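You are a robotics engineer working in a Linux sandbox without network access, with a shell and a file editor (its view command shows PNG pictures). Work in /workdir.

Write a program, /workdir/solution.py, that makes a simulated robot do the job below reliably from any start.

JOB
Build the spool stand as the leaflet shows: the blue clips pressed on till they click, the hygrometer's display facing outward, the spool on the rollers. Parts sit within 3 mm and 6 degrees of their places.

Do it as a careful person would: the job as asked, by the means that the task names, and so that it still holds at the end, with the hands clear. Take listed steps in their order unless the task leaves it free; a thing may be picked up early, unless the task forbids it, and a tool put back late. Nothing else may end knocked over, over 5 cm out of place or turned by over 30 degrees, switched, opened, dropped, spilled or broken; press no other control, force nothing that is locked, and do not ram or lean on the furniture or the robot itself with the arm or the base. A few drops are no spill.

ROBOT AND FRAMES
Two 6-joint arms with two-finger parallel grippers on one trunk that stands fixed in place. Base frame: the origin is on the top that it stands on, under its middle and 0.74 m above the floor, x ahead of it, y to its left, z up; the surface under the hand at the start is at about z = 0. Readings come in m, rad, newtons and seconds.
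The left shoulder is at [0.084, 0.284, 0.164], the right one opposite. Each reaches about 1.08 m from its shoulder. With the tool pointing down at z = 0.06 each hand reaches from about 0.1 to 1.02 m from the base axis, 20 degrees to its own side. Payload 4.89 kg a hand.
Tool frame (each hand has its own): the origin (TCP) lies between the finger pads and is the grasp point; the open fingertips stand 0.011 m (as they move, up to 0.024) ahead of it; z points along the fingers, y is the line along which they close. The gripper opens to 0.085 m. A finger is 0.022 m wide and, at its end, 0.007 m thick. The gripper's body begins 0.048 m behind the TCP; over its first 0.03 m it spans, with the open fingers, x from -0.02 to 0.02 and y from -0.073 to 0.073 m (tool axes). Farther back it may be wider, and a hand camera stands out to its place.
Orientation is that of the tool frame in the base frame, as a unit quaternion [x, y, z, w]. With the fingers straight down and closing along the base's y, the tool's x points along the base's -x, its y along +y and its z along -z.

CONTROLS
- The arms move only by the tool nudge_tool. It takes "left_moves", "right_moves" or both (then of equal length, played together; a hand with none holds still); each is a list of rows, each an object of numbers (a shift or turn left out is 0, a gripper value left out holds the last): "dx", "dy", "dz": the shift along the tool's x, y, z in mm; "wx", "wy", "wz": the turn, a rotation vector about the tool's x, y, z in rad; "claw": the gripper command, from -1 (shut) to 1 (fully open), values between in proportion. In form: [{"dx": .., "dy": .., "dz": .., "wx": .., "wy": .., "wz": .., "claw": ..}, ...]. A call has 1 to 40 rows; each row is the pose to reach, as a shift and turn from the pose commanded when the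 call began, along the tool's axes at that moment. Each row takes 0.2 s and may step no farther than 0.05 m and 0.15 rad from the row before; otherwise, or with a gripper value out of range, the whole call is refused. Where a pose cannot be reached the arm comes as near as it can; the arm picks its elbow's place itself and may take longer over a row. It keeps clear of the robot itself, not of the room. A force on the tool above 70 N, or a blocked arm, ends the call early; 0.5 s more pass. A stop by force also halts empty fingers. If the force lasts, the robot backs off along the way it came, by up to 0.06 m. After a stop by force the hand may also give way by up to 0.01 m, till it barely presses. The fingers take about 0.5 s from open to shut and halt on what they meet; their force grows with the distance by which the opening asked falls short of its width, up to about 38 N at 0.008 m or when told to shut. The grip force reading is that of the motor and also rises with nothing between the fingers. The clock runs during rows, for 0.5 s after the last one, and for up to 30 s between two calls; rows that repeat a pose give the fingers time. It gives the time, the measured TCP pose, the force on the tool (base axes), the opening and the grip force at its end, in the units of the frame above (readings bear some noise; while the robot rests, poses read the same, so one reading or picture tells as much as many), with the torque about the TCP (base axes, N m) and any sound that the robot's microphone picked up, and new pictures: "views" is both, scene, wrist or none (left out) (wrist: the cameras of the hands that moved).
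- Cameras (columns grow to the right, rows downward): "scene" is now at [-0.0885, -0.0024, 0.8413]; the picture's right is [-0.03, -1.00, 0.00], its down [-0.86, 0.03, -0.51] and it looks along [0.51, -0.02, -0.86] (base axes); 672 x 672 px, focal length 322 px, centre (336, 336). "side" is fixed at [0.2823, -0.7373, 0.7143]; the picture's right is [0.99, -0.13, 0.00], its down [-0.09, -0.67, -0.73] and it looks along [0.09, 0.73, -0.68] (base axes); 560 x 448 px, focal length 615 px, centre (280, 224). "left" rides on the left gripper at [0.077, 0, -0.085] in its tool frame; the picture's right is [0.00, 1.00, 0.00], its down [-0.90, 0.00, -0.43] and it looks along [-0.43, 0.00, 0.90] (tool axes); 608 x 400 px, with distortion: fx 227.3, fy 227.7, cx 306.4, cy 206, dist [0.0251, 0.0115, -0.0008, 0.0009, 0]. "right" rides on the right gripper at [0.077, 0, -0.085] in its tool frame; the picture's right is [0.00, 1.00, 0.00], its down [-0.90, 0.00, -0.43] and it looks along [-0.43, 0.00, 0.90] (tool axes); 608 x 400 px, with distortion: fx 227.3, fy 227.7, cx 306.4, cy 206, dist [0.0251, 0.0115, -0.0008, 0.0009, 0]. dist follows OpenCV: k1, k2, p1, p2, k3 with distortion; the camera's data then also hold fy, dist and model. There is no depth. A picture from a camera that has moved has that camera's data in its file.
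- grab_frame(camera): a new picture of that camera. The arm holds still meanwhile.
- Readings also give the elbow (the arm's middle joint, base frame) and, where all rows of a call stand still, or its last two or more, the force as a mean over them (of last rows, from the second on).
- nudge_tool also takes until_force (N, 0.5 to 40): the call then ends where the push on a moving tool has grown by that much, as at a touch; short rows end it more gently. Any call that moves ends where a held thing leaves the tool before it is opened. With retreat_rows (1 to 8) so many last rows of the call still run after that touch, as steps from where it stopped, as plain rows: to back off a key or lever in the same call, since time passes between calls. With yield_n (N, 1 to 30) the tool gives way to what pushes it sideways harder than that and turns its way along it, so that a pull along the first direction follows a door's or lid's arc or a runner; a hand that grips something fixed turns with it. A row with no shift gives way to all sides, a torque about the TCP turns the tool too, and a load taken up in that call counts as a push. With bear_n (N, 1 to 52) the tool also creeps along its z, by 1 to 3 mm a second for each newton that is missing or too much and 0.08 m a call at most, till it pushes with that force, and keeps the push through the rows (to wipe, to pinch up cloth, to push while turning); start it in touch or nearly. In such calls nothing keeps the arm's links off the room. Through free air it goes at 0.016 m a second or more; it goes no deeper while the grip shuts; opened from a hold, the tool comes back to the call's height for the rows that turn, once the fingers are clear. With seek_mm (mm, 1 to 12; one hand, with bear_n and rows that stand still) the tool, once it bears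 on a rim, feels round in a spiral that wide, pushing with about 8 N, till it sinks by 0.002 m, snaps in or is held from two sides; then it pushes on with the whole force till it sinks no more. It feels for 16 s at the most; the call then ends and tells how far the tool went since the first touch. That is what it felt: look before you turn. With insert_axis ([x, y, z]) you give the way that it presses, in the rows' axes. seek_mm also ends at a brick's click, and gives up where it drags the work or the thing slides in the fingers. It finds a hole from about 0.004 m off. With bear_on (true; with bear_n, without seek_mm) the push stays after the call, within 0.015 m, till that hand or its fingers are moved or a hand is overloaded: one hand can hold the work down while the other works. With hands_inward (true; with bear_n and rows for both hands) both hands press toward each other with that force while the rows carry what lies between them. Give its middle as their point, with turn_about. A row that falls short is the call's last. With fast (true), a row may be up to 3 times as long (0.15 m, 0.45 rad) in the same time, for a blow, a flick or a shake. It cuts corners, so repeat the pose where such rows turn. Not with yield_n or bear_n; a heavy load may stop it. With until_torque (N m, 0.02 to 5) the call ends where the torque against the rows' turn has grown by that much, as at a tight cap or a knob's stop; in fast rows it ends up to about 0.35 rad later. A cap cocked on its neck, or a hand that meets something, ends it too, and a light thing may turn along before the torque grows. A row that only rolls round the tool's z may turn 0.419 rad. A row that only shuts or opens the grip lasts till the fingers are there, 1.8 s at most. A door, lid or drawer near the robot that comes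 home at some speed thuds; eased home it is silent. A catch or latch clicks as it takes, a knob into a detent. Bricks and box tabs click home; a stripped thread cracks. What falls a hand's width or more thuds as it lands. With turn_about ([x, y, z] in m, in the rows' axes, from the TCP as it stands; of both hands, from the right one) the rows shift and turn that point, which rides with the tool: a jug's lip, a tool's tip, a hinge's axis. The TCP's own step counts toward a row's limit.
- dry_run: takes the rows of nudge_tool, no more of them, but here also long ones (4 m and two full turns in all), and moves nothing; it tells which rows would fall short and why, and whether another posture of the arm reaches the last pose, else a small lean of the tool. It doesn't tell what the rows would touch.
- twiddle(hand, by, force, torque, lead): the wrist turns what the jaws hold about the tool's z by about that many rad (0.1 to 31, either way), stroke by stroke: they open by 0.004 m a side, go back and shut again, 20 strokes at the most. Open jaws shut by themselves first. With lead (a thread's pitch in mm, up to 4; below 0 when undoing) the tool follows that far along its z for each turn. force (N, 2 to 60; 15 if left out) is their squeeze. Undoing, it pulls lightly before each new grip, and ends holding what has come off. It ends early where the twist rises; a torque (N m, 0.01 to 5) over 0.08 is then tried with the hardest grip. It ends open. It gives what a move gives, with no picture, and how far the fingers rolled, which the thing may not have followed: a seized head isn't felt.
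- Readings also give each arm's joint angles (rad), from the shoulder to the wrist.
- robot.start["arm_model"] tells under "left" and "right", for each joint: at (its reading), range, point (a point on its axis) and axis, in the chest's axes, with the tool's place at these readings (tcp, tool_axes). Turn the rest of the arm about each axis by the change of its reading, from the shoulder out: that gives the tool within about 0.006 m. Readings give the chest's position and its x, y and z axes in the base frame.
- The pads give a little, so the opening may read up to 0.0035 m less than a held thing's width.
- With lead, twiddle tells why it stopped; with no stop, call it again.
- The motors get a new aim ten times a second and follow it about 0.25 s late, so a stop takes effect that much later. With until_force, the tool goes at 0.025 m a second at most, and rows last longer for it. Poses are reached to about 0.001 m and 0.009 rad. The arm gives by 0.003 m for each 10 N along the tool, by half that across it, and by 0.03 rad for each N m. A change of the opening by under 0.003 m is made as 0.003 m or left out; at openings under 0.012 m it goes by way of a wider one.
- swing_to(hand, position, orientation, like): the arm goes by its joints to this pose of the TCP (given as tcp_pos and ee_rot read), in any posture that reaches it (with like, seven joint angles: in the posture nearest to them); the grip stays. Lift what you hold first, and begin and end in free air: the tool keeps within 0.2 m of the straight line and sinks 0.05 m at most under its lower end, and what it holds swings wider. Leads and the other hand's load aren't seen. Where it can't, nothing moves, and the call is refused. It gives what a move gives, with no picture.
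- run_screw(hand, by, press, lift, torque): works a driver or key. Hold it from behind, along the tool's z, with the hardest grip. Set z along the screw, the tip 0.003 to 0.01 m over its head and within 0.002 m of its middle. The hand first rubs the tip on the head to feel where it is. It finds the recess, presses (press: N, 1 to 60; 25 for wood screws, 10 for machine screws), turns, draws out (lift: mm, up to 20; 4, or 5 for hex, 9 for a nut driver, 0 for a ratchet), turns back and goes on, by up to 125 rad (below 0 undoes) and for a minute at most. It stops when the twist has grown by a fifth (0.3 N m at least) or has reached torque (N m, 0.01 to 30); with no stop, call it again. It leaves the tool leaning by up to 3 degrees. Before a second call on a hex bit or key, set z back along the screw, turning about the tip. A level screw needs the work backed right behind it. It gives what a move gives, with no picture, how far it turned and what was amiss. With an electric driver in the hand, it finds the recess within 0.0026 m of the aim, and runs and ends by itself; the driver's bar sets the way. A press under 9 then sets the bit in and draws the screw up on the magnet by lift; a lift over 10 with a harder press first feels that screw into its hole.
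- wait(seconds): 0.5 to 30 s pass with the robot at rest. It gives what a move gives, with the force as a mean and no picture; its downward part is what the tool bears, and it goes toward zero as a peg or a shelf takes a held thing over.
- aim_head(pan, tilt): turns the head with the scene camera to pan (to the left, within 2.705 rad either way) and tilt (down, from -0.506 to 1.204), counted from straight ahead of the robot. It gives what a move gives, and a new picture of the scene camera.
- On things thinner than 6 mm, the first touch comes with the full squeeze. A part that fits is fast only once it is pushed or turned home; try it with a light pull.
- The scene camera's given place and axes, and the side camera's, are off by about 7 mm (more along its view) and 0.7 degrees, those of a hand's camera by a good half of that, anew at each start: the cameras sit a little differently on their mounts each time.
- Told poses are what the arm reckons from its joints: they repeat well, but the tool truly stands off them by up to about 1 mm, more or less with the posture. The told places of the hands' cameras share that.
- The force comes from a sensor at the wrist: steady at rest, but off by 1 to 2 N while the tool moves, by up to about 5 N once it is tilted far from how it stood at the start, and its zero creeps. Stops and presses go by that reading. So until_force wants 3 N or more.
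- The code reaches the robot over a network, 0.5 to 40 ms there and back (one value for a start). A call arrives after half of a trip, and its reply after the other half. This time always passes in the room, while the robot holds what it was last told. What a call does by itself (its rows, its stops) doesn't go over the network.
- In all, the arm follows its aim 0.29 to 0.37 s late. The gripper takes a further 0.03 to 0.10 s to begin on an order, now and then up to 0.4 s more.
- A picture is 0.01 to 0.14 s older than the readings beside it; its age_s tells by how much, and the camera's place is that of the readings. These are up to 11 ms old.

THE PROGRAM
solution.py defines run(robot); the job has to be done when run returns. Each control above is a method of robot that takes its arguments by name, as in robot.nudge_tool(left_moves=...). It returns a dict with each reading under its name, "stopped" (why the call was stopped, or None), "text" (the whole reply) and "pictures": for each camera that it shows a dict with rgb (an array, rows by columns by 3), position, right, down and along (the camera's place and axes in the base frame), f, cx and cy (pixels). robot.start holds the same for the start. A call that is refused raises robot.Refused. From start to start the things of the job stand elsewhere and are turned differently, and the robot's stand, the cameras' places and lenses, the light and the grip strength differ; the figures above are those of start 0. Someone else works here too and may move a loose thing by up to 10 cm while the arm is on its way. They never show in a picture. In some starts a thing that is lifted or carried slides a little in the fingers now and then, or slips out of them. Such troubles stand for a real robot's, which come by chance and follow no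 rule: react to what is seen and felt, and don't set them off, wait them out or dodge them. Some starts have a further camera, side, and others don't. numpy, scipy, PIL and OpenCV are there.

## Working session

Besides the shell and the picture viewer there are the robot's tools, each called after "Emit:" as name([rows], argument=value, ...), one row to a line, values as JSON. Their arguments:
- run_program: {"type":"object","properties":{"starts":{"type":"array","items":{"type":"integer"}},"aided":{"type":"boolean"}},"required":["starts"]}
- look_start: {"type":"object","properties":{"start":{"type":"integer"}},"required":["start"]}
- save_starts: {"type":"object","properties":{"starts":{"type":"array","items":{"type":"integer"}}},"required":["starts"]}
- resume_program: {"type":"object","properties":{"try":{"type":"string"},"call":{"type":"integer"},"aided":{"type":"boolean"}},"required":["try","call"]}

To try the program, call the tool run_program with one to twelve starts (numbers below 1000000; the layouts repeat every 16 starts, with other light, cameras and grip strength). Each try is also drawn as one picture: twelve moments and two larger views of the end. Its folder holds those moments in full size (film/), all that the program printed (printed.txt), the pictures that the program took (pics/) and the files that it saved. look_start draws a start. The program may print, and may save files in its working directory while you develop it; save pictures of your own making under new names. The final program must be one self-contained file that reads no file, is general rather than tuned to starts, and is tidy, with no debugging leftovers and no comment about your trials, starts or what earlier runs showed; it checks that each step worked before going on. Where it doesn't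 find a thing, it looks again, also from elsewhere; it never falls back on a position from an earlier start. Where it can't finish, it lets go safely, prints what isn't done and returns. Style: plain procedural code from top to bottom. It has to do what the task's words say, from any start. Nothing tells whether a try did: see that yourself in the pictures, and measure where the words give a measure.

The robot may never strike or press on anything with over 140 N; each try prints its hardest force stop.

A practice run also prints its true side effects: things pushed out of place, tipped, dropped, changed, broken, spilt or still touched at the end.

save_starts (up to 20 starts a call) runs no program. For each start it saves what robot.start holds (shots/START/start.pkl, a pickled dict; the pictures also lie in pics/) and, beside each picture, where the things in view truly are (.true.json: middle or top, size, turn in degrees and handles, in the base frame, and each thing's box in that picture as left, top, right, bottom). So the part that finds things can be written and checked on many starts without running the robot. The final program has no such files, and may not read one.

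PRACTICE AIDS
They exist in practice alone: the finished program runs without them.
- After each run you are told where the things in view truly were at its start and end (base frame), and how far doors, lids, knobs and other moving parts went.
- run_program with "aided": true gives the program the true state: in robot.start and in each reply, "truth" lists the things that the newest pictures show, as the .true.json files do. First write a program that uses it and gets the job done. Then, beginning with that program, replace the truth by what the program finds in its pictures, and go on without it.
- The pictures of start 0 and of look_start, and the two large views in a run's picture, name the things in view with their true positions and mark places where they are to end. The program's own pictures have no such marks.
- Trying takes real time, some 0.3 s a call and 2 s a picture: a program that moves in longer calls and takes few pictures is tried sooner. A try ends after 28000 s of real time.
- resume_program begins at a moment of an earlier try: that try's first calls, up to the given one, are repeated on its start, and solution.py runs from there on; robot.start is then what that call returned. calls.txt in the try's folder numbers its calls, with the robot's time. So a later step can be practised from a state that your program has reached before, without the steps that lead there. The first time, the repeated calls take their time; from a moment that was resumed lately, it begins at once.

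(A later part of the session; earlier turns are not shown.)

```bash
cd /workdir; cat src/p0_head.py src/p1_shapes.py
```

```text
"""Builds the spool stand of the leaflet: frames, rollers, clips, pod, hygrometer, eye, spool.

Lengths are in mm. A pose is a 4 x 4 matrix in the robot's base frame. Each part's own frame
has z up and x along the stand base, as the part sits in the finished stand.
"""
import itertools

import cv2
import numpy as np
from scipy.spatial.transform import Rotation

HANDS = ("left", "right")
SIDE = {"left": 1, "right": -1}
OTHER = {"left": "right", "right": "left"}
POOR_FIT, GOOD_FIT, SURE_FIT = 0.25, 0.5, 0.7
MOST_TROUBLES = 20
X, Y, Z = np.eye(3)
STATE = {}
THINGS = []


class Trouble(Exception):
    """A step cannot go on as planned."""


def require(condition, problem):
    if not condition:
        raise Trouble(problem)


# ---------------------------------------------------------------- poses

def pose(place=(0, 0, 0), turn=(0, 0, 0)):
    T = np.eye(4)
    T[:3, :3] = cv2.Rodrigues(np.array(turn, float))[0]
    T[:3, 3] = place
    return T


def spin(axis, degrees):
    return pose(turn=np.radians(degrees) * np.asarray(axis))


def spin_about(point, axis, degrees):
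    return pose(point) @ spin(axis, degrees) @ pose(-np.asarray(point))


DOWN = spin(Y, 180)


def from_axes(place, y, z):
    T = pose(place)
    T[:3, :3] = np.column_stack([np.cross(y, z), y, z])
    return T


def inv(T):
    back = np.eye(4)
    back[:3, :3] = T[:3, :3].T
    back[:3, 3] = -T[:3, :3].T @ T[:3, 3]
    return back


def apply(T, points):
    return np.asarray(points) @ T[:3, :3].T + T[:3, 3]


def rotvec(T):
    return Rotation.from_matrix(T[:3, :3]).as_rotvec()


def raised(T, height):
    return pose(Z * height) @ T


def unit(v):
    return v / (np.linalg.norm(v, axis=-1, keepdims=True) + 1e-12)


def aligned(T, axis, direction, pivot=(0, 0, 0)):
    """Turns T about a point of its own, by the shortest way, till an axis of its own has this direction."""
    now, point = T[:3, :3] @ axis, apply(T, pivot)
    return pose(point, unit(np.cross(now, direction)) * np.arccos(np.clip(now @ direction, -1, 1))) @ pose(-point) @ T


def between(A, B, share):
    step = inv(A) @ B
    return A @ pose(step[:3, 3] * share, rotvec(step) * share)


def distance(A, B):
    return np.linalg.norm(A[:3, 3] - B[:3, 3])


def angle(A, B):
    return np.degrees(np.linalg.norm(rotvec(inv(A) @ B)))


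# ---------------------------------------------------------------- shapes

def prism(outline, y0, y1):
    """A convex piece: an outline in x and z, drawn out from y0 to y1."""
    ring = np.insert(np.array(outline, float), 1, 0, axis=1)
    sides = unit(np.cross(np.roll(ring, -1, axis=0) - ring, Y))
    sides *= np.sign(sides[0] @ (ring[0] - ring.mean(0)))
    planes = np.vstack([np.column_stack([sides, -np.sum(sides * ring, 1)]), [0, -1, 0, y0], [0, 1, 0, -y1]])
    corners = np.vstack([ring + y0 * Y, ring + y1 * Y])
    return {"corners": corners, "planes": planes, "low": corners.min(0), "high": corners.max(0)}


def block(length, width, z0, z1, x=0, y=0):
    x0, x1 = x - length / 2, x + length / 2
    return prism([(x0, z0), (x1, z0), (x1, z1), (x0, z1)], y - width / 2, y + width / 2)


def arc(radius, count, z=0, sweep=360):
    turns = np.radians(np.linspace(0, sweep, count, endpoint=sweep < 360))
    return list(zip(radius * np.cos(turns), z + radius * np.sin(turns)))


def depth_in(piece, points):
    """The points' signed distances from each face of a piece; all are negative inside it."""
    return points @ piece["planes"][:, :3].T + piece["planes"][:, 3]


def within(pieces, points):
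    return np.any([depth_in(piece, points).max(1) < 0 for piece in pieces], axis=0)


def edge_samples(a, b, first, second, step):
    """Rows of point, direction and the normals of the two faces that meet in the edge from a to b."""
    count = max(1, int(np.linalg.norm(b - a) / step))
    return [[a + (b - a) * (i + 0.5) / count, unit(b - a), first, second] for i in range(count)]


def outer_edges(pieces, step):
    rows = []
    for piece in pieces:
        near, far = np.split(piece["corners"], 2)
        sides = piece["planes"][:-2, :3]
        for i in range(len(near)):
            rows += edge_samples(near[i - 1], near[i], sides[i - 1], -Y, step)
            rows += edge_samples(far[i - 1], far[i], sides[i - 1], Y, step)
            rows += edge_samples(near[i], far[i], sides[i - 1], sides[i], step)
    rows = np.array(rows)
    point, _, first, second = rows.transpose(1, 0, 2)
    seam = within(pieces, point + 0.2 * first - 0.05 * second) | within(pieces, point + 0.2 * second - 0.05 * first)
    return rows[~seam]


def face_samples(pieces, low, high):
    """Rows of point and normal, spread over the outer faces."""
    points = np.random.default_rng(0).uniform(low, high, (500, 3))
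    rows = []
    for piece in pieces:
        depth = depth_in(piece, points)
        normal = piece["planes"][depth.argmax(1), :3]
        spots = points - normal * depth.max(1)[:, None]
        rows.append(np.stack([spots, normal], 1)[(depth.max(1) < 0) & ~within(pieces, spots + 0.2 * normal)])
    return np.vstack(rows)


def shape(pieces, colour=None, grain=2.5, panels=(), ups=(Z,), grips=(), **more):
    """Describes a kind of thing.

    grain is the step in which it is searched for. A panel (middle and two half sides) is a patch that stands
    out from its face: a lighter or darker shade, or a display. ups are its axes that may point up at rest.
    A grip is a closing axis, the width across it, the point that the pads should cover and a cost.
    """
    corners = np.vstack([piece["corners"] for piece in pieces])
    low, high = corners.min(0), corners.max(0)
    edges, faces, patches = [outer_edges(pieces, grain * 0.7)], face_samples(pieces, low, high), []
    for middle, u, v in np.array(panels, float):
        normal = unit(np.cross(u, v))
        loop = [middle + u + v, middle - u + v, middle - u - v, middle + u - v]
        edges += [edge_samples(loop[i - 1], loop[i], normal, normal, 2) for i in range(4) if more.get("sharp")]
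        patches += [[middle + a * u + b * v, normal] for a in np.linspace(-0.85, 0.85, 7) for b in np.linspace(-0.85, 0.85, 7)]
        if more.get("display"):
            faces = faces[np.any(abs(faces[:, 0] - middle) > abs(u + v) + 0.5, axis=1)]
    return dict(pieces=pieces, colour=colour, grain=grain, ups=ups, grips=grips, corners=corners, low=low, high=high,
                middle=(low + high) / 2, radius=np.linalg.norm(high - low) / 2, edges=np.vstack(edges),
                faces=faces, patches=np.array(patches), **more)


def frame_pieces():
    lobes = ([(58, 38.5), (58, 49), (53, 54), (47.2, 54), (47.2, 38.5)],
             [(47.2, 38.5), (47.2, 48), (44.2, 44.7), (44.2, 38.5)],
             [(32.8, 38.5), (32.8, 48), (35.8, 44.7), (35.8, 38.5)],
             [(16, 38.5), (27, 54), (32.8, 54), (32.8, 38.5)])
    return [block(116, 8, 0, 38.5)] + [prism([(s * x, z) for x, z in lobe], -4, 4) for lobe in lobes for s in (1, -1)]


def turned_pieces(count, *steps):
    """Discs along y, given as radius, start and end, with their mirror images."""
    spans = {(radius, *sorted((s * a, s * b))) for radius, a, b in steps for s in (1, -1)}
    return [prism(arc(radius, count), a, b) for radius, a, b in sorted(spans)]


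POCKETS = [(0, 34, 116.5, 8.5), (0, -34, 116.5, 8.5), (-96, 0, 28.5, 52.5), (91, -30, 48.5, 14.5), (96, 24, 12.5, 20.5)]
ALL_UPS = (Z, Y, X, -Z, -Y, -X)
KINDS = {
    "leaflet": shape([prism([(-96, 0), (96, 0), (39, 265)], -210, 210)], "white", 9, flat=True),
    "board": shape([block(204, 232, 0, 18)]),
    "eye rest": shape([block(50, 50, 0, 14)]),
    "spool rest": shape([block(112, 72, 0, 20)]),
    "base": shape([block(240.6, 96.6, 0, 15.4)], "grey", 5, flat=True, sharp=True, shade=-1,
                  panels=[((x, y, 15.4), (a / 2, 0, 0), (0, b / 2, 0)) for x, y, a, b in POCKETS],
                  hollows=[block(a, b, 6, 99, x, y) for x, y, a, b in POCKETS]),
    "frame": shape(frame_pieces(), "orange", ups=ALL_UPS, stands=6,
                   grips=[(Y, 8, (0, 0, 27), 0), (Z, 38.5, (0, 0, 19.25), 20), (Z, 54, (40, 0, 27), 26), (Z, 54, (-40, 0, 27), 26)]),
    "roller": shape(turned_pieces(24, (10.25, -25, 25), (12, 25, 29), (3.6, 29, 37.4)), "white", round=True, stands=14,
                    grips=[(X, 20.5, (0, 0, 0), 0)]),
    "clip": shape([block(21.8, 11.5, 0, 11.8), block(13.8, 7, -6.6, 0)], "blue", 1.5, ups=(Y, Z, X, -Z, -Y, -X),
                  grips=[(X, 22, (0, 0, 6), 0), (Y, 11.5, (0, 0, 6), 3), (Z, 18.5, (0, 0, 2.6), 8)]),
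    "pod": shape([block(28, 52, 0, 44)], "green", 3, ups=ALL_UPS, shade=1,
                 panels=[((s * 14, 0, 26.5), (0, s * 22, 0), (0, 0, 13.5)) for s in (1, -1)]
                 + [((0, s * 26, 26.5), (-s * 9.5, 0, 0), (0, 0, 13.5)) for s in (1, -1)],
                 grips=[(X, 28, (0, 0, 28), 0), (Y, 52, (0, 0, 28), 3), (Z, 44, (0, 0, 22), 3)]),
    "hygrometer": shape([block(48, 14, 0, 38)], "black", ups=ALL_UPS, sharp=True, display=True,
                        panels=[((0, -7, 23.7), (19.6, 0, 0), (0, 0, 10.3))],
                        grips=[(Y, 14, (0, 0, 26), 0), (X, 48, (0, 0, 26), 3), (Z, 38, (0, 0, 19), 3)]),
    "eye": shape([prism([(-10, 0), (10, 0)] + arc(10, 11, 58, 180), -6, 6)], "yellow", ups=(Z, Y, X, -Y, -X), stands=6,
                 grips=[(X, 20, (0, 0, 44), 0), (Y, 12, (0, 0, 44), 6)]),
    "spool": shape(turned_pieces(40, (58, -19, 19), (70, 19, 22)), "spool", 6, round=True, stands=14,
                   grips=[(Y, 44, (0, 0, 38), 0)]),
}

# The leaflet's steps: a kind of part, its place on the base, and how far above that place it meets the rim if it misses.
STEPS = ([("frame", pose((0, y, 6)), 10) for y in (34, -34)]
         + [("roller", pose((x, 0, 48)), 22) for x in (40, -40)]
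         + [("clip", pose((x, y, 60)), 6.6) for y in (34, -34) for x in (40, -40)]
         + [("pod", pose((-96, 0, 6)), 10), ("hygrometer", pose((91, -30, 6)), 10),
            ("eye", pose((96, 24, 6)) @ spin(Z, 90), 10), ("spool", pose((0, 0, 116.8)), 28)])


def middle_of(kind, T):
    return apply(T, KINDS[kind]["middle"])


def floor_of(kind, T):
    return apply(T, KINDS[kind]["corners"])[:, 2].min()


def up_of(T):
    return max(ALL_UPS, key=lambda axis: T[2, :3] @ axis)


def resting(kind, up, yaw, spot, floor=0):
    T = spin(Z, yaw) @ (DOWN if up[2] < 0 else aligned(np.eye(4), up, Z))
    return pose((*(spot[:2] - middle_of(kind, T)[:2]), floor - floor_of(kind, T))) @ T


def twins(kind, T):
    """The poses in which the part is the same as at T."""
    return [T] if kind == "hygrometer" else [T, T @ spin(Z, 180)]


def top_up(kind, T):
    """Rolls a round part's frame about its axis till its z is highest."""
    return T @ pose(turn=np.arctan2(T[2, 0], T[2, 2]) * Y) if KINDS[kind].get("round") else T


def add_thing(kind, T=None):
    THINGS.append({"kind": kind, "pose": T, "seat": None, "tried": [], "fell": False})
    return THINGS[-1]


def things(kind):
    return [thing for thing in THINGS if thing["kind"] == kind]


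def others(*skip):
    """The things whose places are known, but for those given."""
    return [thing for thing in THINGS if thing["pose"] is not None and not any(thing is one for one in skip)]


def loads():
    return [STATE["load", hand]["part"] for hand in HANDS if STATE["load", hand]]


def riders(thing):
    """The parts that are seated on a thing."""
    return [part for part in THINGS if thing["kind"] == "base" and part["seat"] is not None]


def set_pose(thing, T):
    thing["pose"] = T
    for part in riders(thing):
        part["pose"] = None if T is None else T @ part["seat"]
```

```bash
cd /workdir; cat src/p2_arm.py src/p3_move.py
```

```text
# ---------------------------------------------------------------- arms

UPPER_ARM, FOREARM, SHOULDER_OFFSET, WRIST_OFFSET, WRIST_LINK, TOOL_LENGTH = 425, 392, 138, 134, 100, 242
CAMERA_PLACE = np.array([77.0, 0.0, -85.0])
CAMERA_AXIS = unit(np.array([-0.43, 0.0, 0.903]))


def read_arms(start):
    """Takes each arm's foot and joint ranges from the start's arm model."""
    for hand in HANDS:
        model = start["arm_model"][hand]
        foot = np.array(start["chest position"]) + np.array(model["point"][0]) @ np.array(start["chest axes"])
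        STATE["foot", hand] = 1000 * foot
        STATE["range", hand] = np.delete(np.array(model["range"]), 2, axis=0) + [0.08, -0.08]
        STATE["mount", hand], STATE["offset", hand] = np.eye(4), np.zeros(3)
        STATE["load", hand], STATE["trail", hand] = None, []
    note(start)
    for hand in HANDS:
        STATE["aim", hand] = STATE["tool", hand]


def note(reply):
    """Keeps the readings of a reply."""
    STATE["clicked"] = STATE.get("clicked") or "snap" in str(reply.get("heard"))
    for hand in HANDS:
        place = 1000 * np.array(reply[hand + "_tcp_pos"]) + STATE["offset", hand]
        STATE["tool", hand] = pose(place, Rotation.from_quat(reply[hand + "_ee_rot"]).as_rotvec())
        STATE["gap", hand] = 1000 * reply[hand + "_finger_gap"]
        STATE["force", hand] = np.array(reply[hand + "_force"])
        STATE["joints", hand] = np.delete(reply[hand + "_joint angles"], 2)
        if STATE["load", hand]:
            STATE["load", hand]["part"]["pose"] = STATE["tool", hand] @ STATE["load", hand]["held"]


def joints_for(hand, T):
    """The six joint angles that put the tool at T with the elbow up, or None."""
    s = SIDE[hand]
    wrist = T[:3, 3] - TOOL_LENGTH * T[:3, 2] - STATE["foot", hand]
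    radius = np.hypot(wrist[0], wrist[1])
    if radius < WRIST_OFFSET + 15:
        return None
    heading = np.arctan2(wrist[1], wrist[0]) + s * np.arcsin(WRIST_OFFSET / radius)
    R = pose(turn=-heading * Z)[:3, :3] @ T[:3, :3]
    roll = np.arccos(np.clip(-s * R[1, 2], -1, 1))
    pitch = np.arctan2(-R[0, 2], -R[2, 2])
    ahead = np.sqrt(radius ** 2 - WRIST_OFFSET ** 2) - WRIST_LINK * np.cos(pitch)
    up = wrist[2] + WRIST_LINK * np.sin(pitch)
    bend = (ahead ** 2 + up ** 2 - UPPER_ARM ** 2 - FOREARM ** 2) / (2 * UPPER_ARM * FOREARM)
    if abs(bend) > 0.96 or np.sin(roll) < 0.3:
        return None
    elbow = np.arccos(bend)
    shoulder = np.arctan2(ahead, up) - np.arctan2(FOREARM * np.sin(elbow), UPPER_ARM + FOREARM * np.cos(elbow))
    tool_x = (pose(turn=pitch * Y) @ pose(turn=s * roll * X))[:3, :3].T @ R[:, 0]
    q = np.array([-s * heading, shoulder, elbow, shoulder + elbow - pitch, roll, np.arctan2(tool_x[2], -tool_x[0])])
    limits = STATE["range", hand]
    return q if np.all((q > limits[:, 0]) & (q < limits[:, 1])) else None


def links(hand, q):
    """The frames of shoulder, upper arm, forearm, wrist and tool at joint angles q."""
    s = SIDE[hand]
    shoulder = pose(STATE["foot", hand], -s * q[0] * Z)
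    upper = shoulder @ pose(turn=q[1] * Y)
    fore = upper @ pose(UPPER_ARM * Z, q[2] * Y)
    wrist = fore @ pose(FOREARM * Z, -q[3] * Y)
    flange = wrist @ pose((WRIST_LINK, -s * WRIST_OFFSET, 0), s * q[4] * X) @ pose(turn=q[5] * Y)
    return shoulder, upper, fore, wrist, flange @ from_axes(-s * TOOL_LENGTH * Y, -s * Z, -s * Y)


def tool_at(hand, q):
    return links(hand, q)[-1]


def beads(a, b, radius):
    """Spheres (x, y, z, radius) that fill the capsule from a to b."""
    a, b = np.array(a, float), np.array(b, float)
    share = np.linspace(0, 1, 2 + int(np.linalg.norm(b - a) / (0.6 * radius)))[:, None]
    return np.column_stack([a + share * (b - a), np.full(len(share), radius)])


def moved(T, spheres):
    return np.column_stack([apply(T, spheres[:, :3]), spheres[:, 3]])


def link_spheres(s):
    side = -s * Y
    return (np.vstack([beads(-164 * Z, -90 * Z, 72), beads(-90 * Z, 10 * Z, 62), beads(0 * Z, 155 * side, 62)]),
            np.vstack([beads(SHOULDER_OFFSET * side, SHOULDER_OFFSET * side + UPPER_ARM * Z, 54),
                       beads(UPPER_ARM * Z, 150 * side + UPPER_ARM * Z, 62)]),
            np.vstack([beads(7 * side, 7 * side + FOREARM * Z, 44), beads(FOREARM * Z - 15 * side, FOREARM * Z + 90 * side, 42)]),
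            beads(WRIST_OFFSET * side - 30 * X, WRIST_OFFSET * side + 70 * X, 42),
            beads(-(TOOL_LENGTH + 25) * Z, -150 * Z, 42))


LINK_SPHERES = {hand: link_spheres(SIDE[hand]) for hand in HANDS}
HAND_SPHERES = np.vstack([beads(-150 * Z, -105 * Z, 40), beads((-18, -25, -82), (-18, 25, -82), 18),
                          beads((18, -25, -82), (18, 25, -82), 18), beads((0, -20, -69), (0, 20, -69), 21),
                          beads((82, -6, -95), (82, 6, -95), 27), beads((40, 0, -125), (75, 0, -110), 22),
                          beads((-30, -14, -98), (-30, 14, -98), 24), beads((-28, -14, -122), (-28, 14, -122), 26)])
POLE = np.vstack([beads((-25, 0, 0), (-25, 0, 30), 55), beads((-25, 0, 60), (-190, 0, 850), 25)])


def tip_depth(gap):
    """How far the fingertips stand ahead of the TCP at this opening."""
    return np.sqrt(57 ** 2 - (gap / 2 - 5.3) ** 2) - 32.3


def finger_spheres(gap):
    key = "fingers", round(gap)
    if key not in STATE:
        tip, half = tip_depth(gap), gap / 2
        pad = list(itertools.product(np.linspace(-10.7, 10.7, 7), (0.3, 3.5, 6.7), (-0.3, -3, -6, -10, -15, -21, -28, -37), [0.3]))
        one = np.vstack([pad, beads((0, 7, -11), (0, 9, -36), 5), beads((-6, 12, -44), (6, 12, -44), 9),
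                         beads((-11, 28, -48), (11, 28, -48), 9)]) + [0, half, tip, 0]
        for x in (-10, 10):
            one = np.vstack([one, beads((x, half + 28, tip - 50), (x, 55, -80), 10), beads((x, half + 11, tip - 48), (x, 16, -75), 9)])
        STATE[key] = np.vstack([one, one * [1, -1, 1, 1]])
    return STATE[key]


def arm_spheres(hand, q):
    """One array of spheres for each link, from the foot to the gripper's body and camera."""
    frames = links(hand, q)
    return [moved(T, spheres) for T, spheres in zip(frames, LINK_SPHERES[hand])] + [moved(frames[-1], HAND_SPHERES)]


def sphere_gap(a, b):
    square = (a[:, :3] ** 2).sum(1)[:, None] + (b[:, :3] ** 2).sum(1) - 2 * a[:, :3] @ b[:, :3].T
    return (np.sqrt(np.maximum(square, 0)) - a[:, 3:] - b[:, 3]).min()


# ---------------------------------------------------------------- room to move

FAR, WALL, OPEN = 40, 740, 85


def box_gap(box, points):
    """The points' distances from a box, below 0 inside it."""
    out = np.maximum(box["low"] - points, points - box["high"])
    return np.linalg.norm(np.maximum(out, 0), axis=1) + np.minimum(out.max(1), 0)


def gap_to(kind, T, spheres):
    """The least distance from the spheres to a thing at T, FAR at the most."""
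    local = (spheres[:, :3] - T[:3, 3]) @ T[:3, :3]
    near = box_gap(KINDS[kind], local) - spheres[:, 3] < FAR
    if not near.any():
        return FAR
    local, radii = local[near], spheres[near, 3]
    gaps = np.min([np.maximum(depth_in(piece, local).max(1), box_gap(piece, local)) for piece in KINDS[kind]["pieces"]], axis=0)
    gaps = np.max([gaps] + [-depth_in(hollow, local).max(1) for hollow in KINDS[kind].get("hollows", ())], axis=0)
    return min(FAR, (gaps - radii).min())


def room(hand, T, fingers, idle, obstacles):
    """With the tool at T: the gaps to the things, to the table and to the robot itself, all below 0 if out of reach.

    fingers are spheres in the tool's frame, and idle are the joint angles of the other arm.
    """
    q = joints_for(hand, T)
    if q is None:
        return np.full(3, -99.0)
    shoulder, upper, fore, wrist, flange, body = arm_spheres(hand, q)
    fingers = moved(T, fingers)
    end = np.vstack([flange, body, fingers[fingers[:, 3] > 8], fingers[::25]])
    key = "idle", hand, *np.round(idle, 2)
    if key not in STATE:
        spread = finger_spheres(OPEN)
        STATE[key] = np.vstack([POLE, *arm_spheres(OTHER[hand], idle), moved(tool_at(OTHER[hand], idle), spread[spread[:, 3] > 4])])
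    robot = min(sphere_gap(np.vstack([wrist, end]), np.vstack([shoulder, upper])), sphere_gap(body, fore),
                sphere_gap(np.vstack([upper, fore, wrist, end]), STATE[key]))
    spheres = np.vstack([np.vstack([upper, fore, wrist, flange]) + [0, 0, 0, 10], body + [0, 0, 0, 4], fingers])
    near = min([WALL - (spheres[:, 0] + spheres[:, 3]).max(), FAR] + [gap_to(one["kind"], one["pose"], spheres) for one in obstacles])
    return np.array([near, (spheres[:, 2] - spheres[:, 3]).min(), robot - 26])


def skin_spheres(kind):
    points = np.vstack([KINDS[kind]["edges"][::4, 0], KINDS[kind]["faces"][::3, 0]])
    return np.column_stack([points, np.ones(len(points))])


def grip_spheres(gap, kind, held):
    """Spheres in the tool's frame for the fingers and the part that they hold."""
    return np.vstack([finger_spheres(gap), moved(held, skin_spheres(kind))])


def as_things_are(hand, gap):
    """The last three arguments of room for the hand with what it holds, the other arm being where it is."""
    load = STATE["load", hand]
    spheres = grip_spheres(STATE["gap", hand], load["part"]["kind"], load["held"]) if load else finger_spheres(gap)
    return spheres, STATE["joints", OTHER[hand]], others(load and load["part"])


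def room_now(hand, T, gap=OPEN):
    return room(hand, T, *as_things_are(hand, gap))


# ---------------------------------------------------------------- moving

def rows_for(hand, poses, gap=None):
    """The poses as shifts and turns from the commanded pose; the turns run on past a half turn."""
    rows, last = [], np.zeros(3)
    for T in poses:
        step = inv(STATE["aim", hand]) @ T
        turn = rotvec(step)
        last = min((turn, turn - 2 * np.pi * unit(turn)), key=lambda choice: np.linalg.norm(choice - last))
        rows.append(dict(zip(("dx", "dy", "dz", "wx", "wy", "wz"), map(float, [*step[:3, 3], *last]))))
        if gap is not None:
            rows[-1]["claw"] = float(np.clip(2 * gap / OPEN - 1, -1, 1))
    return {hand + "_moves": rows}


def send(hand, poses, gap=None, pressing=False, **options):
    """One call that moves a hand through the poses. It keeps track of the commanded pose and of the load."""
    try:
        reply = STATE["robot"].nudge_tool(**rows_for(hand, poses, gap), **options)
    except STATE["robot"].Refused as refusal:
        raise Trouble(f"a move was refused: {refusal}")
    note(reply)
    tool, load = STATE["tool", hand], STATE["load", hand]
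    aim = min(poses, key=lambda T: distance(T, tool) + angle(T, tool)) if reply["stopped"] else poses[-1]
    lead = inv(tool) @ aim
    near_tool = tool @ pose(lead[:3, 3].clip(-0.55, 0.55), rotvec(lead).clip(-0.005, 0.005))
    STATE["aim", hand] = aim if pressing and not reply["stopped"] else near_tool
    if load and STATE["gap", hand] < load["width"] - 5:
        STATE["load", hand], load["part"]["fell"] = None, True
        lose(load["part"])
        raise Trouble(f"the {load['part']['kind']} left the fingers")
    return reply


def lose(thing):
    thing["last"], thing["seat"] = middle_of(thing["kind"], thing["pose"]), None
    set_pose(thing, None)


def straight(A, B, step=35):
    count = int(np.ceil(max(distance(A, B) / step, angle(A, B) / 7)))
    return [between(A, B, (i + 1) / count) for i in range(count)]


def sweep(hand, A, B):
    """The poses on the way from A to B by the joints, or None."""
    a, b = joints_for(hand, A), joints_for(hand, B)
    if a is None or b is None:
        return None
    rough = [tool_at(hand, q) for q in np.linspace(a, b, 9)]
    count = int(np.ceil(8 * max(max(distance(*pair) / 35, angle(*pair) / 7) for pair in zip(rough, rough[1:]))))
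    return [tool_at(hand, q) for q in np.linspace(a, b, count + 1)[1:]]


def follow(hand, poses, gap=None, **options):
    """Moves through the poses and comes to rest. Tells whether the hand got through unhindered."""
    poses = poses + [poses[-1] if poses else STATE["aim", hand]] * 2
    while poses:
        count = len(list(itertools.takewhile(lambda T: angle(STATE["aim", hand], T) < 100, poses[:40])))
        if send(hand, poses[:count], gap, **options)["stopped"] or distance(STATE["tool", hand], poses[count - 1]) > 8:
            return False
        poses = poses[count:]
    return True


def slide(hand, T, step=12, gap=None, **options):
    return follow(hand, straight(STATE["aim", hand], T, step), gap, **options)


def set_gap(hand, gap):
    send(hand, [STATE["aim", hand]] * 3, gap)


def reachable(hand, poses):
    """Asks the robot whether its arm can pass through the poses."""
    fewer = poses[::-1 - len(poses) // 40][::-1]
    try:
        return not poses or "fall short" not in STATE["robot"].dry_run(**rows_for(hand, fewer))["text"]
    except STATE["robot"].Refused:
        return False


def round_the_base(poses, laps):
    """Bends a path so that the fingertips run level and beside the base, and come over it only from its nearer long side."""
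    base, tip, half = things("base")[0]["pose"], pose(22 * Z), np.array([150, 75, 1])
    ends = [apply(inv(base) @ T, 22 * Z) / half for T in (poses[0], poses[-1])]
    first, last = (complex(x, y if max(abs(x), abs(y)) > 1 else np.copysign(1, y)) for x, y, _ in ends)
    turn = np.log(last / first)
    curve = first * np.exp(np.linspace(0, turn - 2j * np.pi * laps * np.sign(turn.imag), len(poses)))
    curve /= np.maximum(abs(curve.real), abs(curve.imag)).clip(max=1)
    places = apply(base, half * np.column_stack([curve.real, curve.imag, np.linspace(ends[0][2], ends[1][2], len(poses))]))
    stops = poses[:1] + [pose(place, rotvec(T)) @ inv(tip) for place, T in zip(places, poses)] + poses[-1:]
    return sum((straight(*pair, 40) for pair in zip(stops, stops[1:]) if distance(*pair) + angle(*pair) > 0.1), [])


def ways_to(hand, A, B):
    """Paths from A to B, the best first, each as its rise, its crossing and its descent.

    A clip is not carried over the stand if that can be helped: the fingers could not get it out from under a roller.
    """
    if distance(A, B) < 60 and angle(A, B) < 25:
        yield straight(A, B, 15), [], []
    skirting = any(part["kind"] == "clip" for part in loads()) and things("base")[0]["pose"] is not None
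    for laps, height in itertools.product((0, 1), (120, 160, 220)) if skirting else ():
        a, b = (raised(T, max(0, height - T[2, 3])) for T in (A, B))
        crossing = sweep(hand, a, b)
        if crossing:
            yield straight(A, a, 25), round_the_base([a] + crossing, laps), straight(b, B, 25)
    rng = np.random.default_rng(STATE.get("troubles", 0))
    middles = [[]] + [[pose((rng.uniform(300, 520), SIDE[hand] * rng.uniform(-150, 450), rng.uniform(190, 420)))
                       @ spin(Z, rng.uniform(-120, 120)) @ DOWN] for _ in range(25)]
    for middle in middles:
        for height in (0, 120, 160, 200, 250, 320) if not middle else (0, 160, 260):
            stops = [raised(A, max(0, height - A[2, 3]))] + middle + [raised(B, max(0, height - B[2, 3]))]
            legs = [sweep(hand, *pair) for pair in zip(stops, stops[1:])]
            if None not in legs:
                yield straight(A, stops[0], 25), sum(legs, []), straight(stops[-1], B, 25)


def clear_ways(hand, A, B, *setting):
    """The paths from A to B that keep clear of everything and cross above the small things."""
    need = np.minimum(np.minimum(room(hand, A, *setting), room(hand, B, *setting)) - 1, [12, 10, 12])
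    above = np.maximum(need, [need[0], 80 if distance(A, B) > 60 else 0, need[2]])
    for rise, crossing, descent in ways_to(hand, A, B):
        if (all(np.all(room(hand, T, *setting) >= above) for T in crossing[2:-2][::-1])
                and all(np.all(room(hand, T, *setting) >= need) for T in rise + crossing[:2] + crossing[2:][-2:] + descent)):
            yield rise + crossing + descent


def travel(hand, T, gap=OPEN):
    """Takes the hand to T by a clear path. Tells whether there was one."""
    for way in itertools.islice(clear_ways(hand, STATE["aim", hand], T, *as_things_are(hand, gap)), 8):
        if reachable(hand, way):
            STATE["trail", hand].append(STATE["aim", hand])
            require(follow(hand, way, None if STATE["load", hand] else gap), f"the {hand} hand was held up on its way")
            return True
    return False


def parked(hand, choice=0):
    """Where an idle hand waits: out to the side, or high up ahead."""
    s = SIDE[hand]
    return [pose((250, s * 760, 330)) @ spin(Z, s * 80) @ DOWN, pose((470, s * 330, 640)) @ DOWN][choice]


def idle_joints(hand, choice=0):
    """The other arm's joint angles while it waits for this hand."""
    return joints_for(OTHER[hand], parked(OTHER[hand], choice))


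def step_aside(hand, choice=0):
    return distance(STATE["tool", hand], parked(hand, choice)) < 10 or travel(hand, parked(hand, choice))


def back_out(hand, choice=0):
    """Takes a hand out of a dead end to its waiting place, by way of the places that it came from."""
    return any(travel(hand, earlier) and step_aside(hand, choice) for earlier in STATE["trail", hand][:-7:-1])


def take_turn(hand, choice=0):
    """Gets the other hand out of this one's way. This one steps aside first if it has to."""
    idle = OTHER[hand]
    if not step_aside(idle, choice):
        if not step_aside(hand):
            back_out(hand)
        require(step_aside(idle, choice) or back_out(idle, choice), f"the {idle} hand cannot get out of the way")
```

```bash
cd /workdir; cat src/p5_look.py src/p6_plan.py
```

```text
# ---------------------------------------------------------------- looking

def look(hand):
    return view_of(hand, STATE["robot"].grab_frame(camera=hand)["pictures"][hand])


def viewpoints(hand, spot, reach, earlier, side):
    """Tool poses from which the camera sees the spot freely, unlike the earlier views, the best first.

    side is the direction from which the spot is best seen, or zero.
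    """
    options = []
    for heading, slant, roll, farther in itertools.product(range(0, 360, 30), (25, 40, 52), (0, -60, 60), (1, 1.3, 1.8)):
        towards = spin(Z, heading) @ spin(Y, -slant) @ DOWN @ spin(Z, roll)
        T = pose(spot) @ towards @ pose(-reach * farther * Z) @ inv(aligned(pose(CAMERA_PLACE), Z, CAMERA_AXIS))
        q = joints_for(hand, T)
        if q is not None:
            alike = sum(max(0, towards[:3, 2] @ unit(spot - camera(view)[:3, 3]) - 0.72) for view in earlier)
            effort = 0.5 * abs(q - STATE["joints", hand]).max() + abs(slant - 33) / 12 + abs(roll) / 50 + 5 * farther
            options.append((effort + 25 * alike + 12 * towards[:3, 2] @ side, T))
    for _, T in sorted(options, key=lambda option: option[0]):
        eye = apply(T, CAMERA_PLACE)
        arms = np.vstack(arm_spheres(hand, joints_for(hand, T))[:3] + arm_spheres(OTHER[hand], STATE["joints", OTHER[hand]]))
        tall = [one for one in others() if np.linalg.norm(middle_of(one["kind"], one["pose"]) - spot) > 25 and one["kind"] != "base"]
        if (np.all(room_now(hand, T) > [22, 40, 12])
                and sphere_gap(beads(eye, spot, 20), arms) > 0
                and not any(hidden(eye, spot[None] + 5 * Z, one["kind"], one["pose"])[0] for one in tall)):
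            yield T


def look_at(hand, spots, reach, side=np.zeros(3)):
    """A picture of each spot, each from another side."""
    views = []
    for spot in spots:
        choices = itertools.islice(viewpoints(hand, spot, reach, views, side), 3)
        if any(travel(hand, T) for T in choices):
            views.append(look(hand))
    return views


def hand_for(spot):
    """The hand that looks at a spot: the one with a load, else the one on its side or the one that is out already."""
    out = [hand for hand in HANDS if STATE["load", hand]]
    out = out or [hand for hand in HANDS if abs(STATE["tool", hand][1, 3]) < 600 and SIDE[hand] * spot[1] > -150]
    hand = out[0] if len(out) == 1 else "left" if spot[1] > 0 else "right"
    take_turn(hand)
    return hand


def overview(hand, round_):
    """Pictures of the hand's half of the table from high up; each round takes them from other places."""
    take_turn(hand)
    views, s = [], SIDE[hand]
    for x, y, yaw in ((380, 400, -80), (330, 250, -130), (400, 40, 0), (430, 300, 0), (320, 150, 130)):
        T = pose((x + 25 * (round_ % 3), s * (y + 40 * (round_ % 2)), 300)) @ spin(Z, s * (yaw + 35 * (round_ % 4))) @ DOWN
        if np.all(room_now(hand, T) > 5) and travel(hand, T):
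            views.append(look(hand))
    return views


def calibrate(hand, base):
    """Finds how the hand's camera is mounted from pictures of the base's pockets. Tells whether it could."""
    take_turn(hand)
    first = not any(("calibrated", one) in STATE for one in HANDS)
    spots = [apply(base["pose"], (x, 0, 16)) for x in (0, -50, 50)]
    views = look_at(hand, spots, 230) + look_at(hand, spots, 160)
    if len(views) < 5:
        return False
    T, freedom = base["pose"], (10, 10, 0.01, 0.01, 0.01, 5) if first else (0.5, 0.5, 0.01, 0.01, 0.01, 1)
    for reaches in ((12, 8, 5), (5, 3, 2), (2, 1.5, 1.5)):
        T = refine(base, right_way_round(base, T, views), views, freedom, reaches, calibrate=True)
    if min(agreement(base, T, [view]) for view in views) < GOOD_FIT:
        STATE["mount", hand], STATE["offset", hand] = np.eye(4), np.zeros(3)
        return False
    STATE["calibrated", hand] = True
    set_pose(base, T)
    set_gap(hand, OPEN)
    return True


def locate(thing, views, as_laid_out=False, closer=True):
    """Notes the thing's pose if the pictures show it, and tells whether they do. A doubtful find may get a closer look."""
    T, score = detect(thing, views, as_laid_out)
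    if closer and POOR_FIT < score <= GOOD_FIT:
        set_pose(thing, T)
        T, score = detect(thing, close_views(thing["kind"], T, 3))
    set_pose(thing, T if score > GOOD_FIT else None)
    return score > GOOD_FIT


def find_all(wanted, views):
    """Finds things as they are laid out at the start, and takes more pictures while any is missing."""
    calibrated = all(("calibrated", hand) in STATE for hand in HANDS)
    for round_ in range(1, 5):
        for as_laid_out, closer in ((True, False), (round_ == 1, calibrated)):
            for thing in wanted:
                if thing["pose"] is None:
                    locate(thing, views, as_laid_out, closer)
        missing = [thing["kind"] for thing in wanted if thing["pose"] is None]
        if not missing:
            return
        views[:] = overview("left", round_) + overview("right", round_)
    raise Trouble("could not find: " + ", ".join(missing))


def add_rests():
    """Notes the wooden board and rests, by the parts that stand on them."""
    frames, rollers = (np.mean([part["pose"][:2, 3] for part in things(kind)], axis=0) for kind in ("frame", "roller"))
    if abs(np.linalg.norm(frames - rollers) - 93) < 6:
        along = unit(np.append(frames - rollers, 0))
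        add_thing("board", from_axes(np.append(rollers, 0) + 18 * along, along, Z))
    for part in things("eye") + things("spool"):
        if floor_of(part["kind"], part["pose"]) > 2.5:
            yaw = np.degrees(np.arctan2(part["pose"][1, 0], part["pose"][0, 0]))
            add_thing(part["kind"] + " rest", resting(part["kind"] + " rest", Z, yaw, part["pose"][:2, 3]))


def survey():
    """Finds everything on the table and calibrates both hand cameras on the way."""
    views = overview("left", 0) + overview("right", 0)
    find_all([add_thing(kind) for kind in ("leaflet", "spool", "base")], views)
    base = things("base")[0]
    for hand in ("right", "left"):
        for round_ in range(1, 4):
            if calibrate(hand, base):
                break
            lose(base)
            views[:] = overview("left", round_) + overview("right", round_)
            find_all([base], views)
        require(("calibrated", hand) in STATE, f"the {hand} camera could not be calibrated on the base")
    for thing in things("leaflet") + things("spool"):
        set_pose(thing, best_pose(thing, views, [thing["pose"]])[0])
    find_all([add_thing(kind) for kind, _, _ in STEPS[:-1]], views)
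    add_rests()


def search(thing):
    """Finds a thing that is not where it was: first around that place, then all over the table."""
    kind, spot = KINDS[thing["kind"]], np.append(thing["last"][:2], 20)
    for round_ in range(5):
        if round_ < 2:
            views = look_at(hand_for(spot), [spot] * 4, 200 + 80 * round_ + kind["radius"])
        else:
            views = overview("left", round_) + overview("right", round_)
        if locate(thing, views):
            return
    raise Trouble(f"the {thing['kind']} cannot be found")


def close_views(name, T, count):
    """Pictures of a thing at T from near by and from several sides; of a display, from the front."""
    spot, reach = middle_of(name, T), 150 + KINDS[name]["radius"] / 2
    side = -T[:3, 1] * [1, 1, 0] * KINDS[name].get("display", 0)
    hand = hand_for(spot)
    views = look_at(hand, [spot] * count, reach, side)
    if len(views) < 2 and not loads():
        take_turn(OTHER[hand])
        views += look_at(OTHER[hand], [spot] * 2, reach, side)
    return views


def inspect(thing):
    """Looks closely at a thing from two sides, notes its pose and gives the pictures."""
    name = thing["kind"]
    for attempt in range(3):
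        if thing["pose"] is None:
            search(thing)
        T, spot = thing["pose"], middle_of(name, thing["pose"])
        views = close_views(name, T, 2 + attempt)
        votes, score = [evidence(view, thing) for view in views], 0
        for ups, floors in (([up_of(T)], [floor_of(name, T)]), (KINDS[name]["ups"], floors_at(thing, spot))):
            if views and score < SURE_FIT:
                T, score = best_pose(thing, views, [T] + rough_poses(thing, views, votes, spot, ups, floors))
        if score > GOOD_FIT:
            set_pose(thing, T)
            return views
        lose(thing)
    raise Trouble(f"the {name} cannot be made out")


def is_gone(thing, views):
    """Whether the pictures show the thing's place without the thing."""
    faces, T = KINDS[thing["kind"]]["faces"], thing["pose"]
    showing = [view for view in views if len(face_pixels(view, thing, T, faces)) > 0.15 * len(faces)]
    return bool(showing) and agreement(thing, refine(thing, T, showing, (2, 2, 1, 0.01, 0.01, 3), (5, 3, 2)), showing) < POOR_FIT


def check_around(spot, views):
    """Finds again any loose thing near the spot that the pictures show to be gone."""
    for thing in others(*loads()):
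        loose = KINDS[thing["kind"]]["colour"] and thing["kind"] != "leaflet" and thing["seat"] is None
        if loose and gap_to(thing["kind"], thing["pose"], np.array([[*spot, 200]])) < 0 and is_gone(thing, views):
            inspect(thing)


# ---------------------------------------------------------------- choosing grasps

HOVER, MOST_LEAN = 60, 62
LEAST_ROOM, AMPLE_ROOM = np.array([0.6, 0.7, 2]), np.array([4, 2, 16])
# How far the fingertips reach past the point that the pads cover, and how far their middle lies beside it.
PAD_PLACES = ((7, 0), (4, 0), (2.5, 7), (2.5, -7), (1.5, 6), (1.5, -6), (0.5, 4), (0.5, -4), (-0.8, 0), (-4, 0))


def grasps(kind):
    """The ways to hold a part, each with the tool's pose in the part's frame."""
    if ("grasps", kind) not in STATE:
        STATE["grasps", kind] = [
            {"tool": spin_about(point, axis, quarter + degrees) @ from_axes(point, side * axis, np.roll(axis, 1))
             @ pose((aside, 0, ahead - tip_depth(width))), "axis": axis, "point": point, "width": width,
             "opening": width + spare, "cost": cost + (7 - ahead) ** 2 / 3 + abs(aside) + (14 - spare)}
            for (axis, width, point, cost), quarter, degrees, side, (ahead, aside), spare in itertools.product(
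                KINDS[kind]["grips"], (0, 90, 180, 270), (0, 10, 20, 30, 38, 45, 52, 60, 70, 80), (1, -1),
                PAD_PLACES, (14, 8))]
    return STATE["grasps", kind]


def lean(T):
    return np.degrees(np.arccos(np.clip(-T[2, 2], -1, 1)))


def tightness(hand, idle, part, T, held, width, opening, slack=0):
    """What the lack of room costs where the hand takes or leaves a part at T; infinite if there is too little."""
    tool, around = T @ inv(held), others(part)
    least = room(hand, tool, finger_spheres(width), idle, around)
    for height in (0, 12, 30, HOVER):
        if np.any(least < LEAST_ROOM - slack):
            break
        least = np.minimum(least, room(hand, raised(tool, height), finger_spheres(opening), idle, around + [{**part, "pose": T}]))
    return np.inf if np.any(least < LEAST_ROOM - slack) else np.maximum(AMPLE_ROOM - least, 0) @ [2, 3, 1]


def handy(part, T, grasp):
    """A quick test of a grasp with the part at T: the tool does not lean too far, and the hand is clear of table and things."""
    tool = T @ grasp["tool"]
    if lean(tool) > MOST_LEAN:
        return False
    spheres = moved(tool, np.vstack([finger_spheres(grasp["width"]), HAND_SPHERES]))
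    return (spheres[:, 2] - spheres[:, 3]).min() > 0.7 and all(gap_to(one["kind"], one["pose"], spheres) > 0.6 for one in others(part))


def connected(hand, park, part, grasp, source, target):
    """Whether the hand has a clear way to the part at the source pose, and on with it to the target."""
    start, idle = parked(hand) if park else STATE["aim", hand], idle_joints(hand, park)
    first, second = raised(source @ grasp["tool"], HOVER), raised(target @ grasp["tool"], 35)
    loaded = grip_spheres(grasp["width"], part["kind"], inv(grasp["tool"]))
    obstacles = others(part) + [{**part, "pose": source}]
    return (next(clear_ways(hand, start, first, finger_spheres(grasp["opening"]), idle, obstacles), None) is not None
            and next(clear_ways(hand, first, second, loaded, idle, others(part)), None) is not None)


def repeating(part, hand, grasp, source):
    """What it costs that grasps like this one were tried before; infinite after two tries in this very place."""
    T = source @ grasp["tool"]
    alike = [U for used, tool, U in part["tried"] if used == hand and angle(tool, grasp["tool"]) < 45]
    return np.inf if sum(distance(T, U) < 25 and angle(T, U) < 25 for U in alike) > 1 else 10 * len(alike)


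def plan_move(part, source, targets):
    """The best hand and grasp that take a part from the source pose to one of the targets, or None."""
    options, targets = [], [raised(target, 1.2) for target in targets]
    for grasp in grasps(part["kind"]):
        fitting = [i for i, target in enumerate(targets) if max(lean(T @ grasp["tool"]) for T in (source, target)) < MOST_LEAN]
        for index in fitting if fitting and handy(part, source, grasp) else ():
            leans = np.array([lean(source @ grasp["tool"]), lean(targets[index] @ grasp["tool"])])
            for hand, park in itertools.product(HANDS, (0, 1)):
                waiting = distance(STATE["tool", hand], parked(hand)) < 10
                options.append((grasp["cost"] + leans @ leans / 100 + 8 * park + 3 * waiting, grasp, index, hand, park))
    best, blocked = {"cost": np.inf}, []
    for cost, grasp, index, hand, park in sorted(options, key=lambda option: option[0]):
        ends = [joints_for(hand, T @ grasp["tool"]) for T in (source, targets[index])] if cost < best["cost"] else [None]
        if any(q is None for q in ends) or blocked.count((hand, park)) > 5 or not handy(part, targets[index], grasp):
            continue
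        cost += abs(ends[0] - ends[1]).max() + repeating(part, hand, grasp, source)
        idle = idle_joints(hand, park)
        for T, opening in ((source, grasp["opening"]), (targets[index], grasp["width"] + 8)):
            if cost < best["cost"]:
                cost += tightness(hand, idle, part, T, inv(grasp["tool"]), grasp["width"], opening)
        if cost < best["cost"] and connected(hand, park, part, grasp, source, targets[index]):
            best = {"cost": cost, "grasp": grasp, "index": index, "hand": hand, "park": park}
        elif cost < best["cost"]:
            blocked.append((hand, park))
    return best if "hand" in best else None


def free_spots(part):
    """The three roomiest bare spots of the table in front of the robot, well apart."""
    spots = np.mgrid[180:521:20, -460:521:20, 10:11].reshape(3, -1).T
    gaps = np.min([box_gap(KINDS[other["kind"]], apply(inv(other["pose"]), spots)) for other in others(part)], axis=0)
    chosen = []
    for index in np.argsort(0.12 * np.linalg.norm((spots - [350, 0, 0]) * [2, 1, 0], axis=1) - np.minimum(gaps, 130)):
        if gaps[index] > KINDS[part["kind"]]["radius"] + 12 and all(np.linalg.norm(spots[index] - spot) > 120 for spot in chosen):
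            chosen.append(spots[index])
    return chosen[:3]


def plan_detour(part, targets):
    """A move to a resting pose from which the part can be seated; else one that turns it over, or at least gives it more room."""
    name, now, makeshifts = part["kind"], up_of(part["pose"]), []
    for spot, up in itertools.product(free_spots(part), KINDS[name]["ups"]):
        rests = [resting(name, up, yaw, spot) for yaw in range(0, 360, 45)]
        unturned, useful = up @ now == 1, up[2] != -1 and (name, up[2]) != ("clip", 1)
        while rests and (useful or unturned):
            plan = plan_move(part, part["pose"], rests)
            if plan is None:
                break
            rest = rests.pop(plan["index"])
            if plan_move(part, rest, targets):
                return plan, rest
            makeshifts.append((unturned, plan, rest))
    return min(makeshifts, key=lambda makeshift: makeshift[0])[1:] if makeshifts else (None, None)


def cramp(part, T):
    """How cramped the part would lie at T, by the room for its most upright grasps and by how near the other things are."""
    upright = sorted(grasps(part["kind"]), key=lambda grasp: lean(T @ grasp["tool"]))
    fitting = itertools.islice((grasp for grasp in upright if handy(part, T, grasp)), 0, 60, 5)
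    costs = [tightness(hand, idle_joints(hand), part, T, inv(grasp["tool"]), grasp["width"], grasp["opening"])
             + lean(T @ grasp["tool"]) / 10 for grasp in fitting for hand in HANDS]
    above = np.array([[*middle_of(part["kind"], T) + 30 * Z, 100]])
    return min(costs + [40]) + sum(np.exp(-gap_to(other["kind"], other["pose"], above) / 50) for other in others(part)) / 3


def touches(part):
    """The hands and tool poses that have room to rest the shut fingertips on the part's top, the most upright first."""
    kind, tips = KINDS[part["kind"]], finger_spheres(0)
    corners, ways = apply(part["pose"], kind["corners"]), [spin(Z, heading)[:3, 0] for heading in range(0, 360, 30)]
    top = corners[corners[:, 2] > corners[:, 2].max() - 1].mean(0)
    placings = ([(np.eye(4), top)] + [(np.eye(4), top + off * way) for off in (5, 10, 14) for way in ways]
                + [(spin(np.cross(Z, way), slant), top + off * way) for slant in (15, 30, 45, 60) for off in (0, 4) for way in ways])
    for (slant, spot), yaw, hand in itertools.product(placings, range(0, 360, 15), HANDS):
        T = slant @ spin(Z, yaw) @ DOWN
        points = apply(T, tips[:, :3]) - tips[:, 3:] * Z
        lowest = points[points[:, 2] < points[:, 2].min() + 1]
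        shift = pose(spot - lowest.mean(0))
        resting_on = within(kind["pieces"], apply(inv(part["pose"]) @ shift, lowest - 2.5 * Z))
        if resting_on.mean() > 0.15 and glides(hand, part, [raised(shift @ T, height) for height in (0, 12, 25)]):
            yield hand, shift @ T


def glides(hand, part, poses):
    """Whether the shut hand is clear of all but the part in these poses."""
    return all(np.all(room(hand, T, finger_spheres(0), idle_joints(hand), others(part)) > [1.5, 1, 3]) for T in poses)


def plan_drags(part):
    """Ways to draw a part to a less cramped place, the best first, each as the hand, the tool's pose on the part and the shift."""
    skin, choices, goals = moved(part["pose"], skin_spheres(part["kind"])), list(itertools.islice(touches(part), 0, 400, 3)), []
    for length, heading in itertools.product((16, 32, 48, 72, 104, 160), range(0, 360, 10)) if choices else ():
        stages = [pose(way * spin(Z, heading)[:3, 0]) for way in range(0, length + 1, 8)]
        gaps = np.array([[gap_to(other["kind"], other["pose"], moved(stage, skin)) for other in others(part)] for stage in stages])
        if np.all(gaps > np.minimum(gaps[0], 0) - 2.5) and 60 < middle_of(part["kind"], stages[-1] @ part["pose"])[0]:
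            goals.append((cramp(part, stages[-1] @ part["pose"]) + length / 100, stages))
    now = cramp(part, part["pose"])
    for cost, stages in sorted(goals, key=lambda goal: goal[0]):
        for hand, T in choices if cost < now else ():
            if glides(hand, part, [raised(stages[-1] @ T, 40)] + [stage @ T for stage in stages[::-1]]):
                yield hand, T, stages[-1]
                break
```

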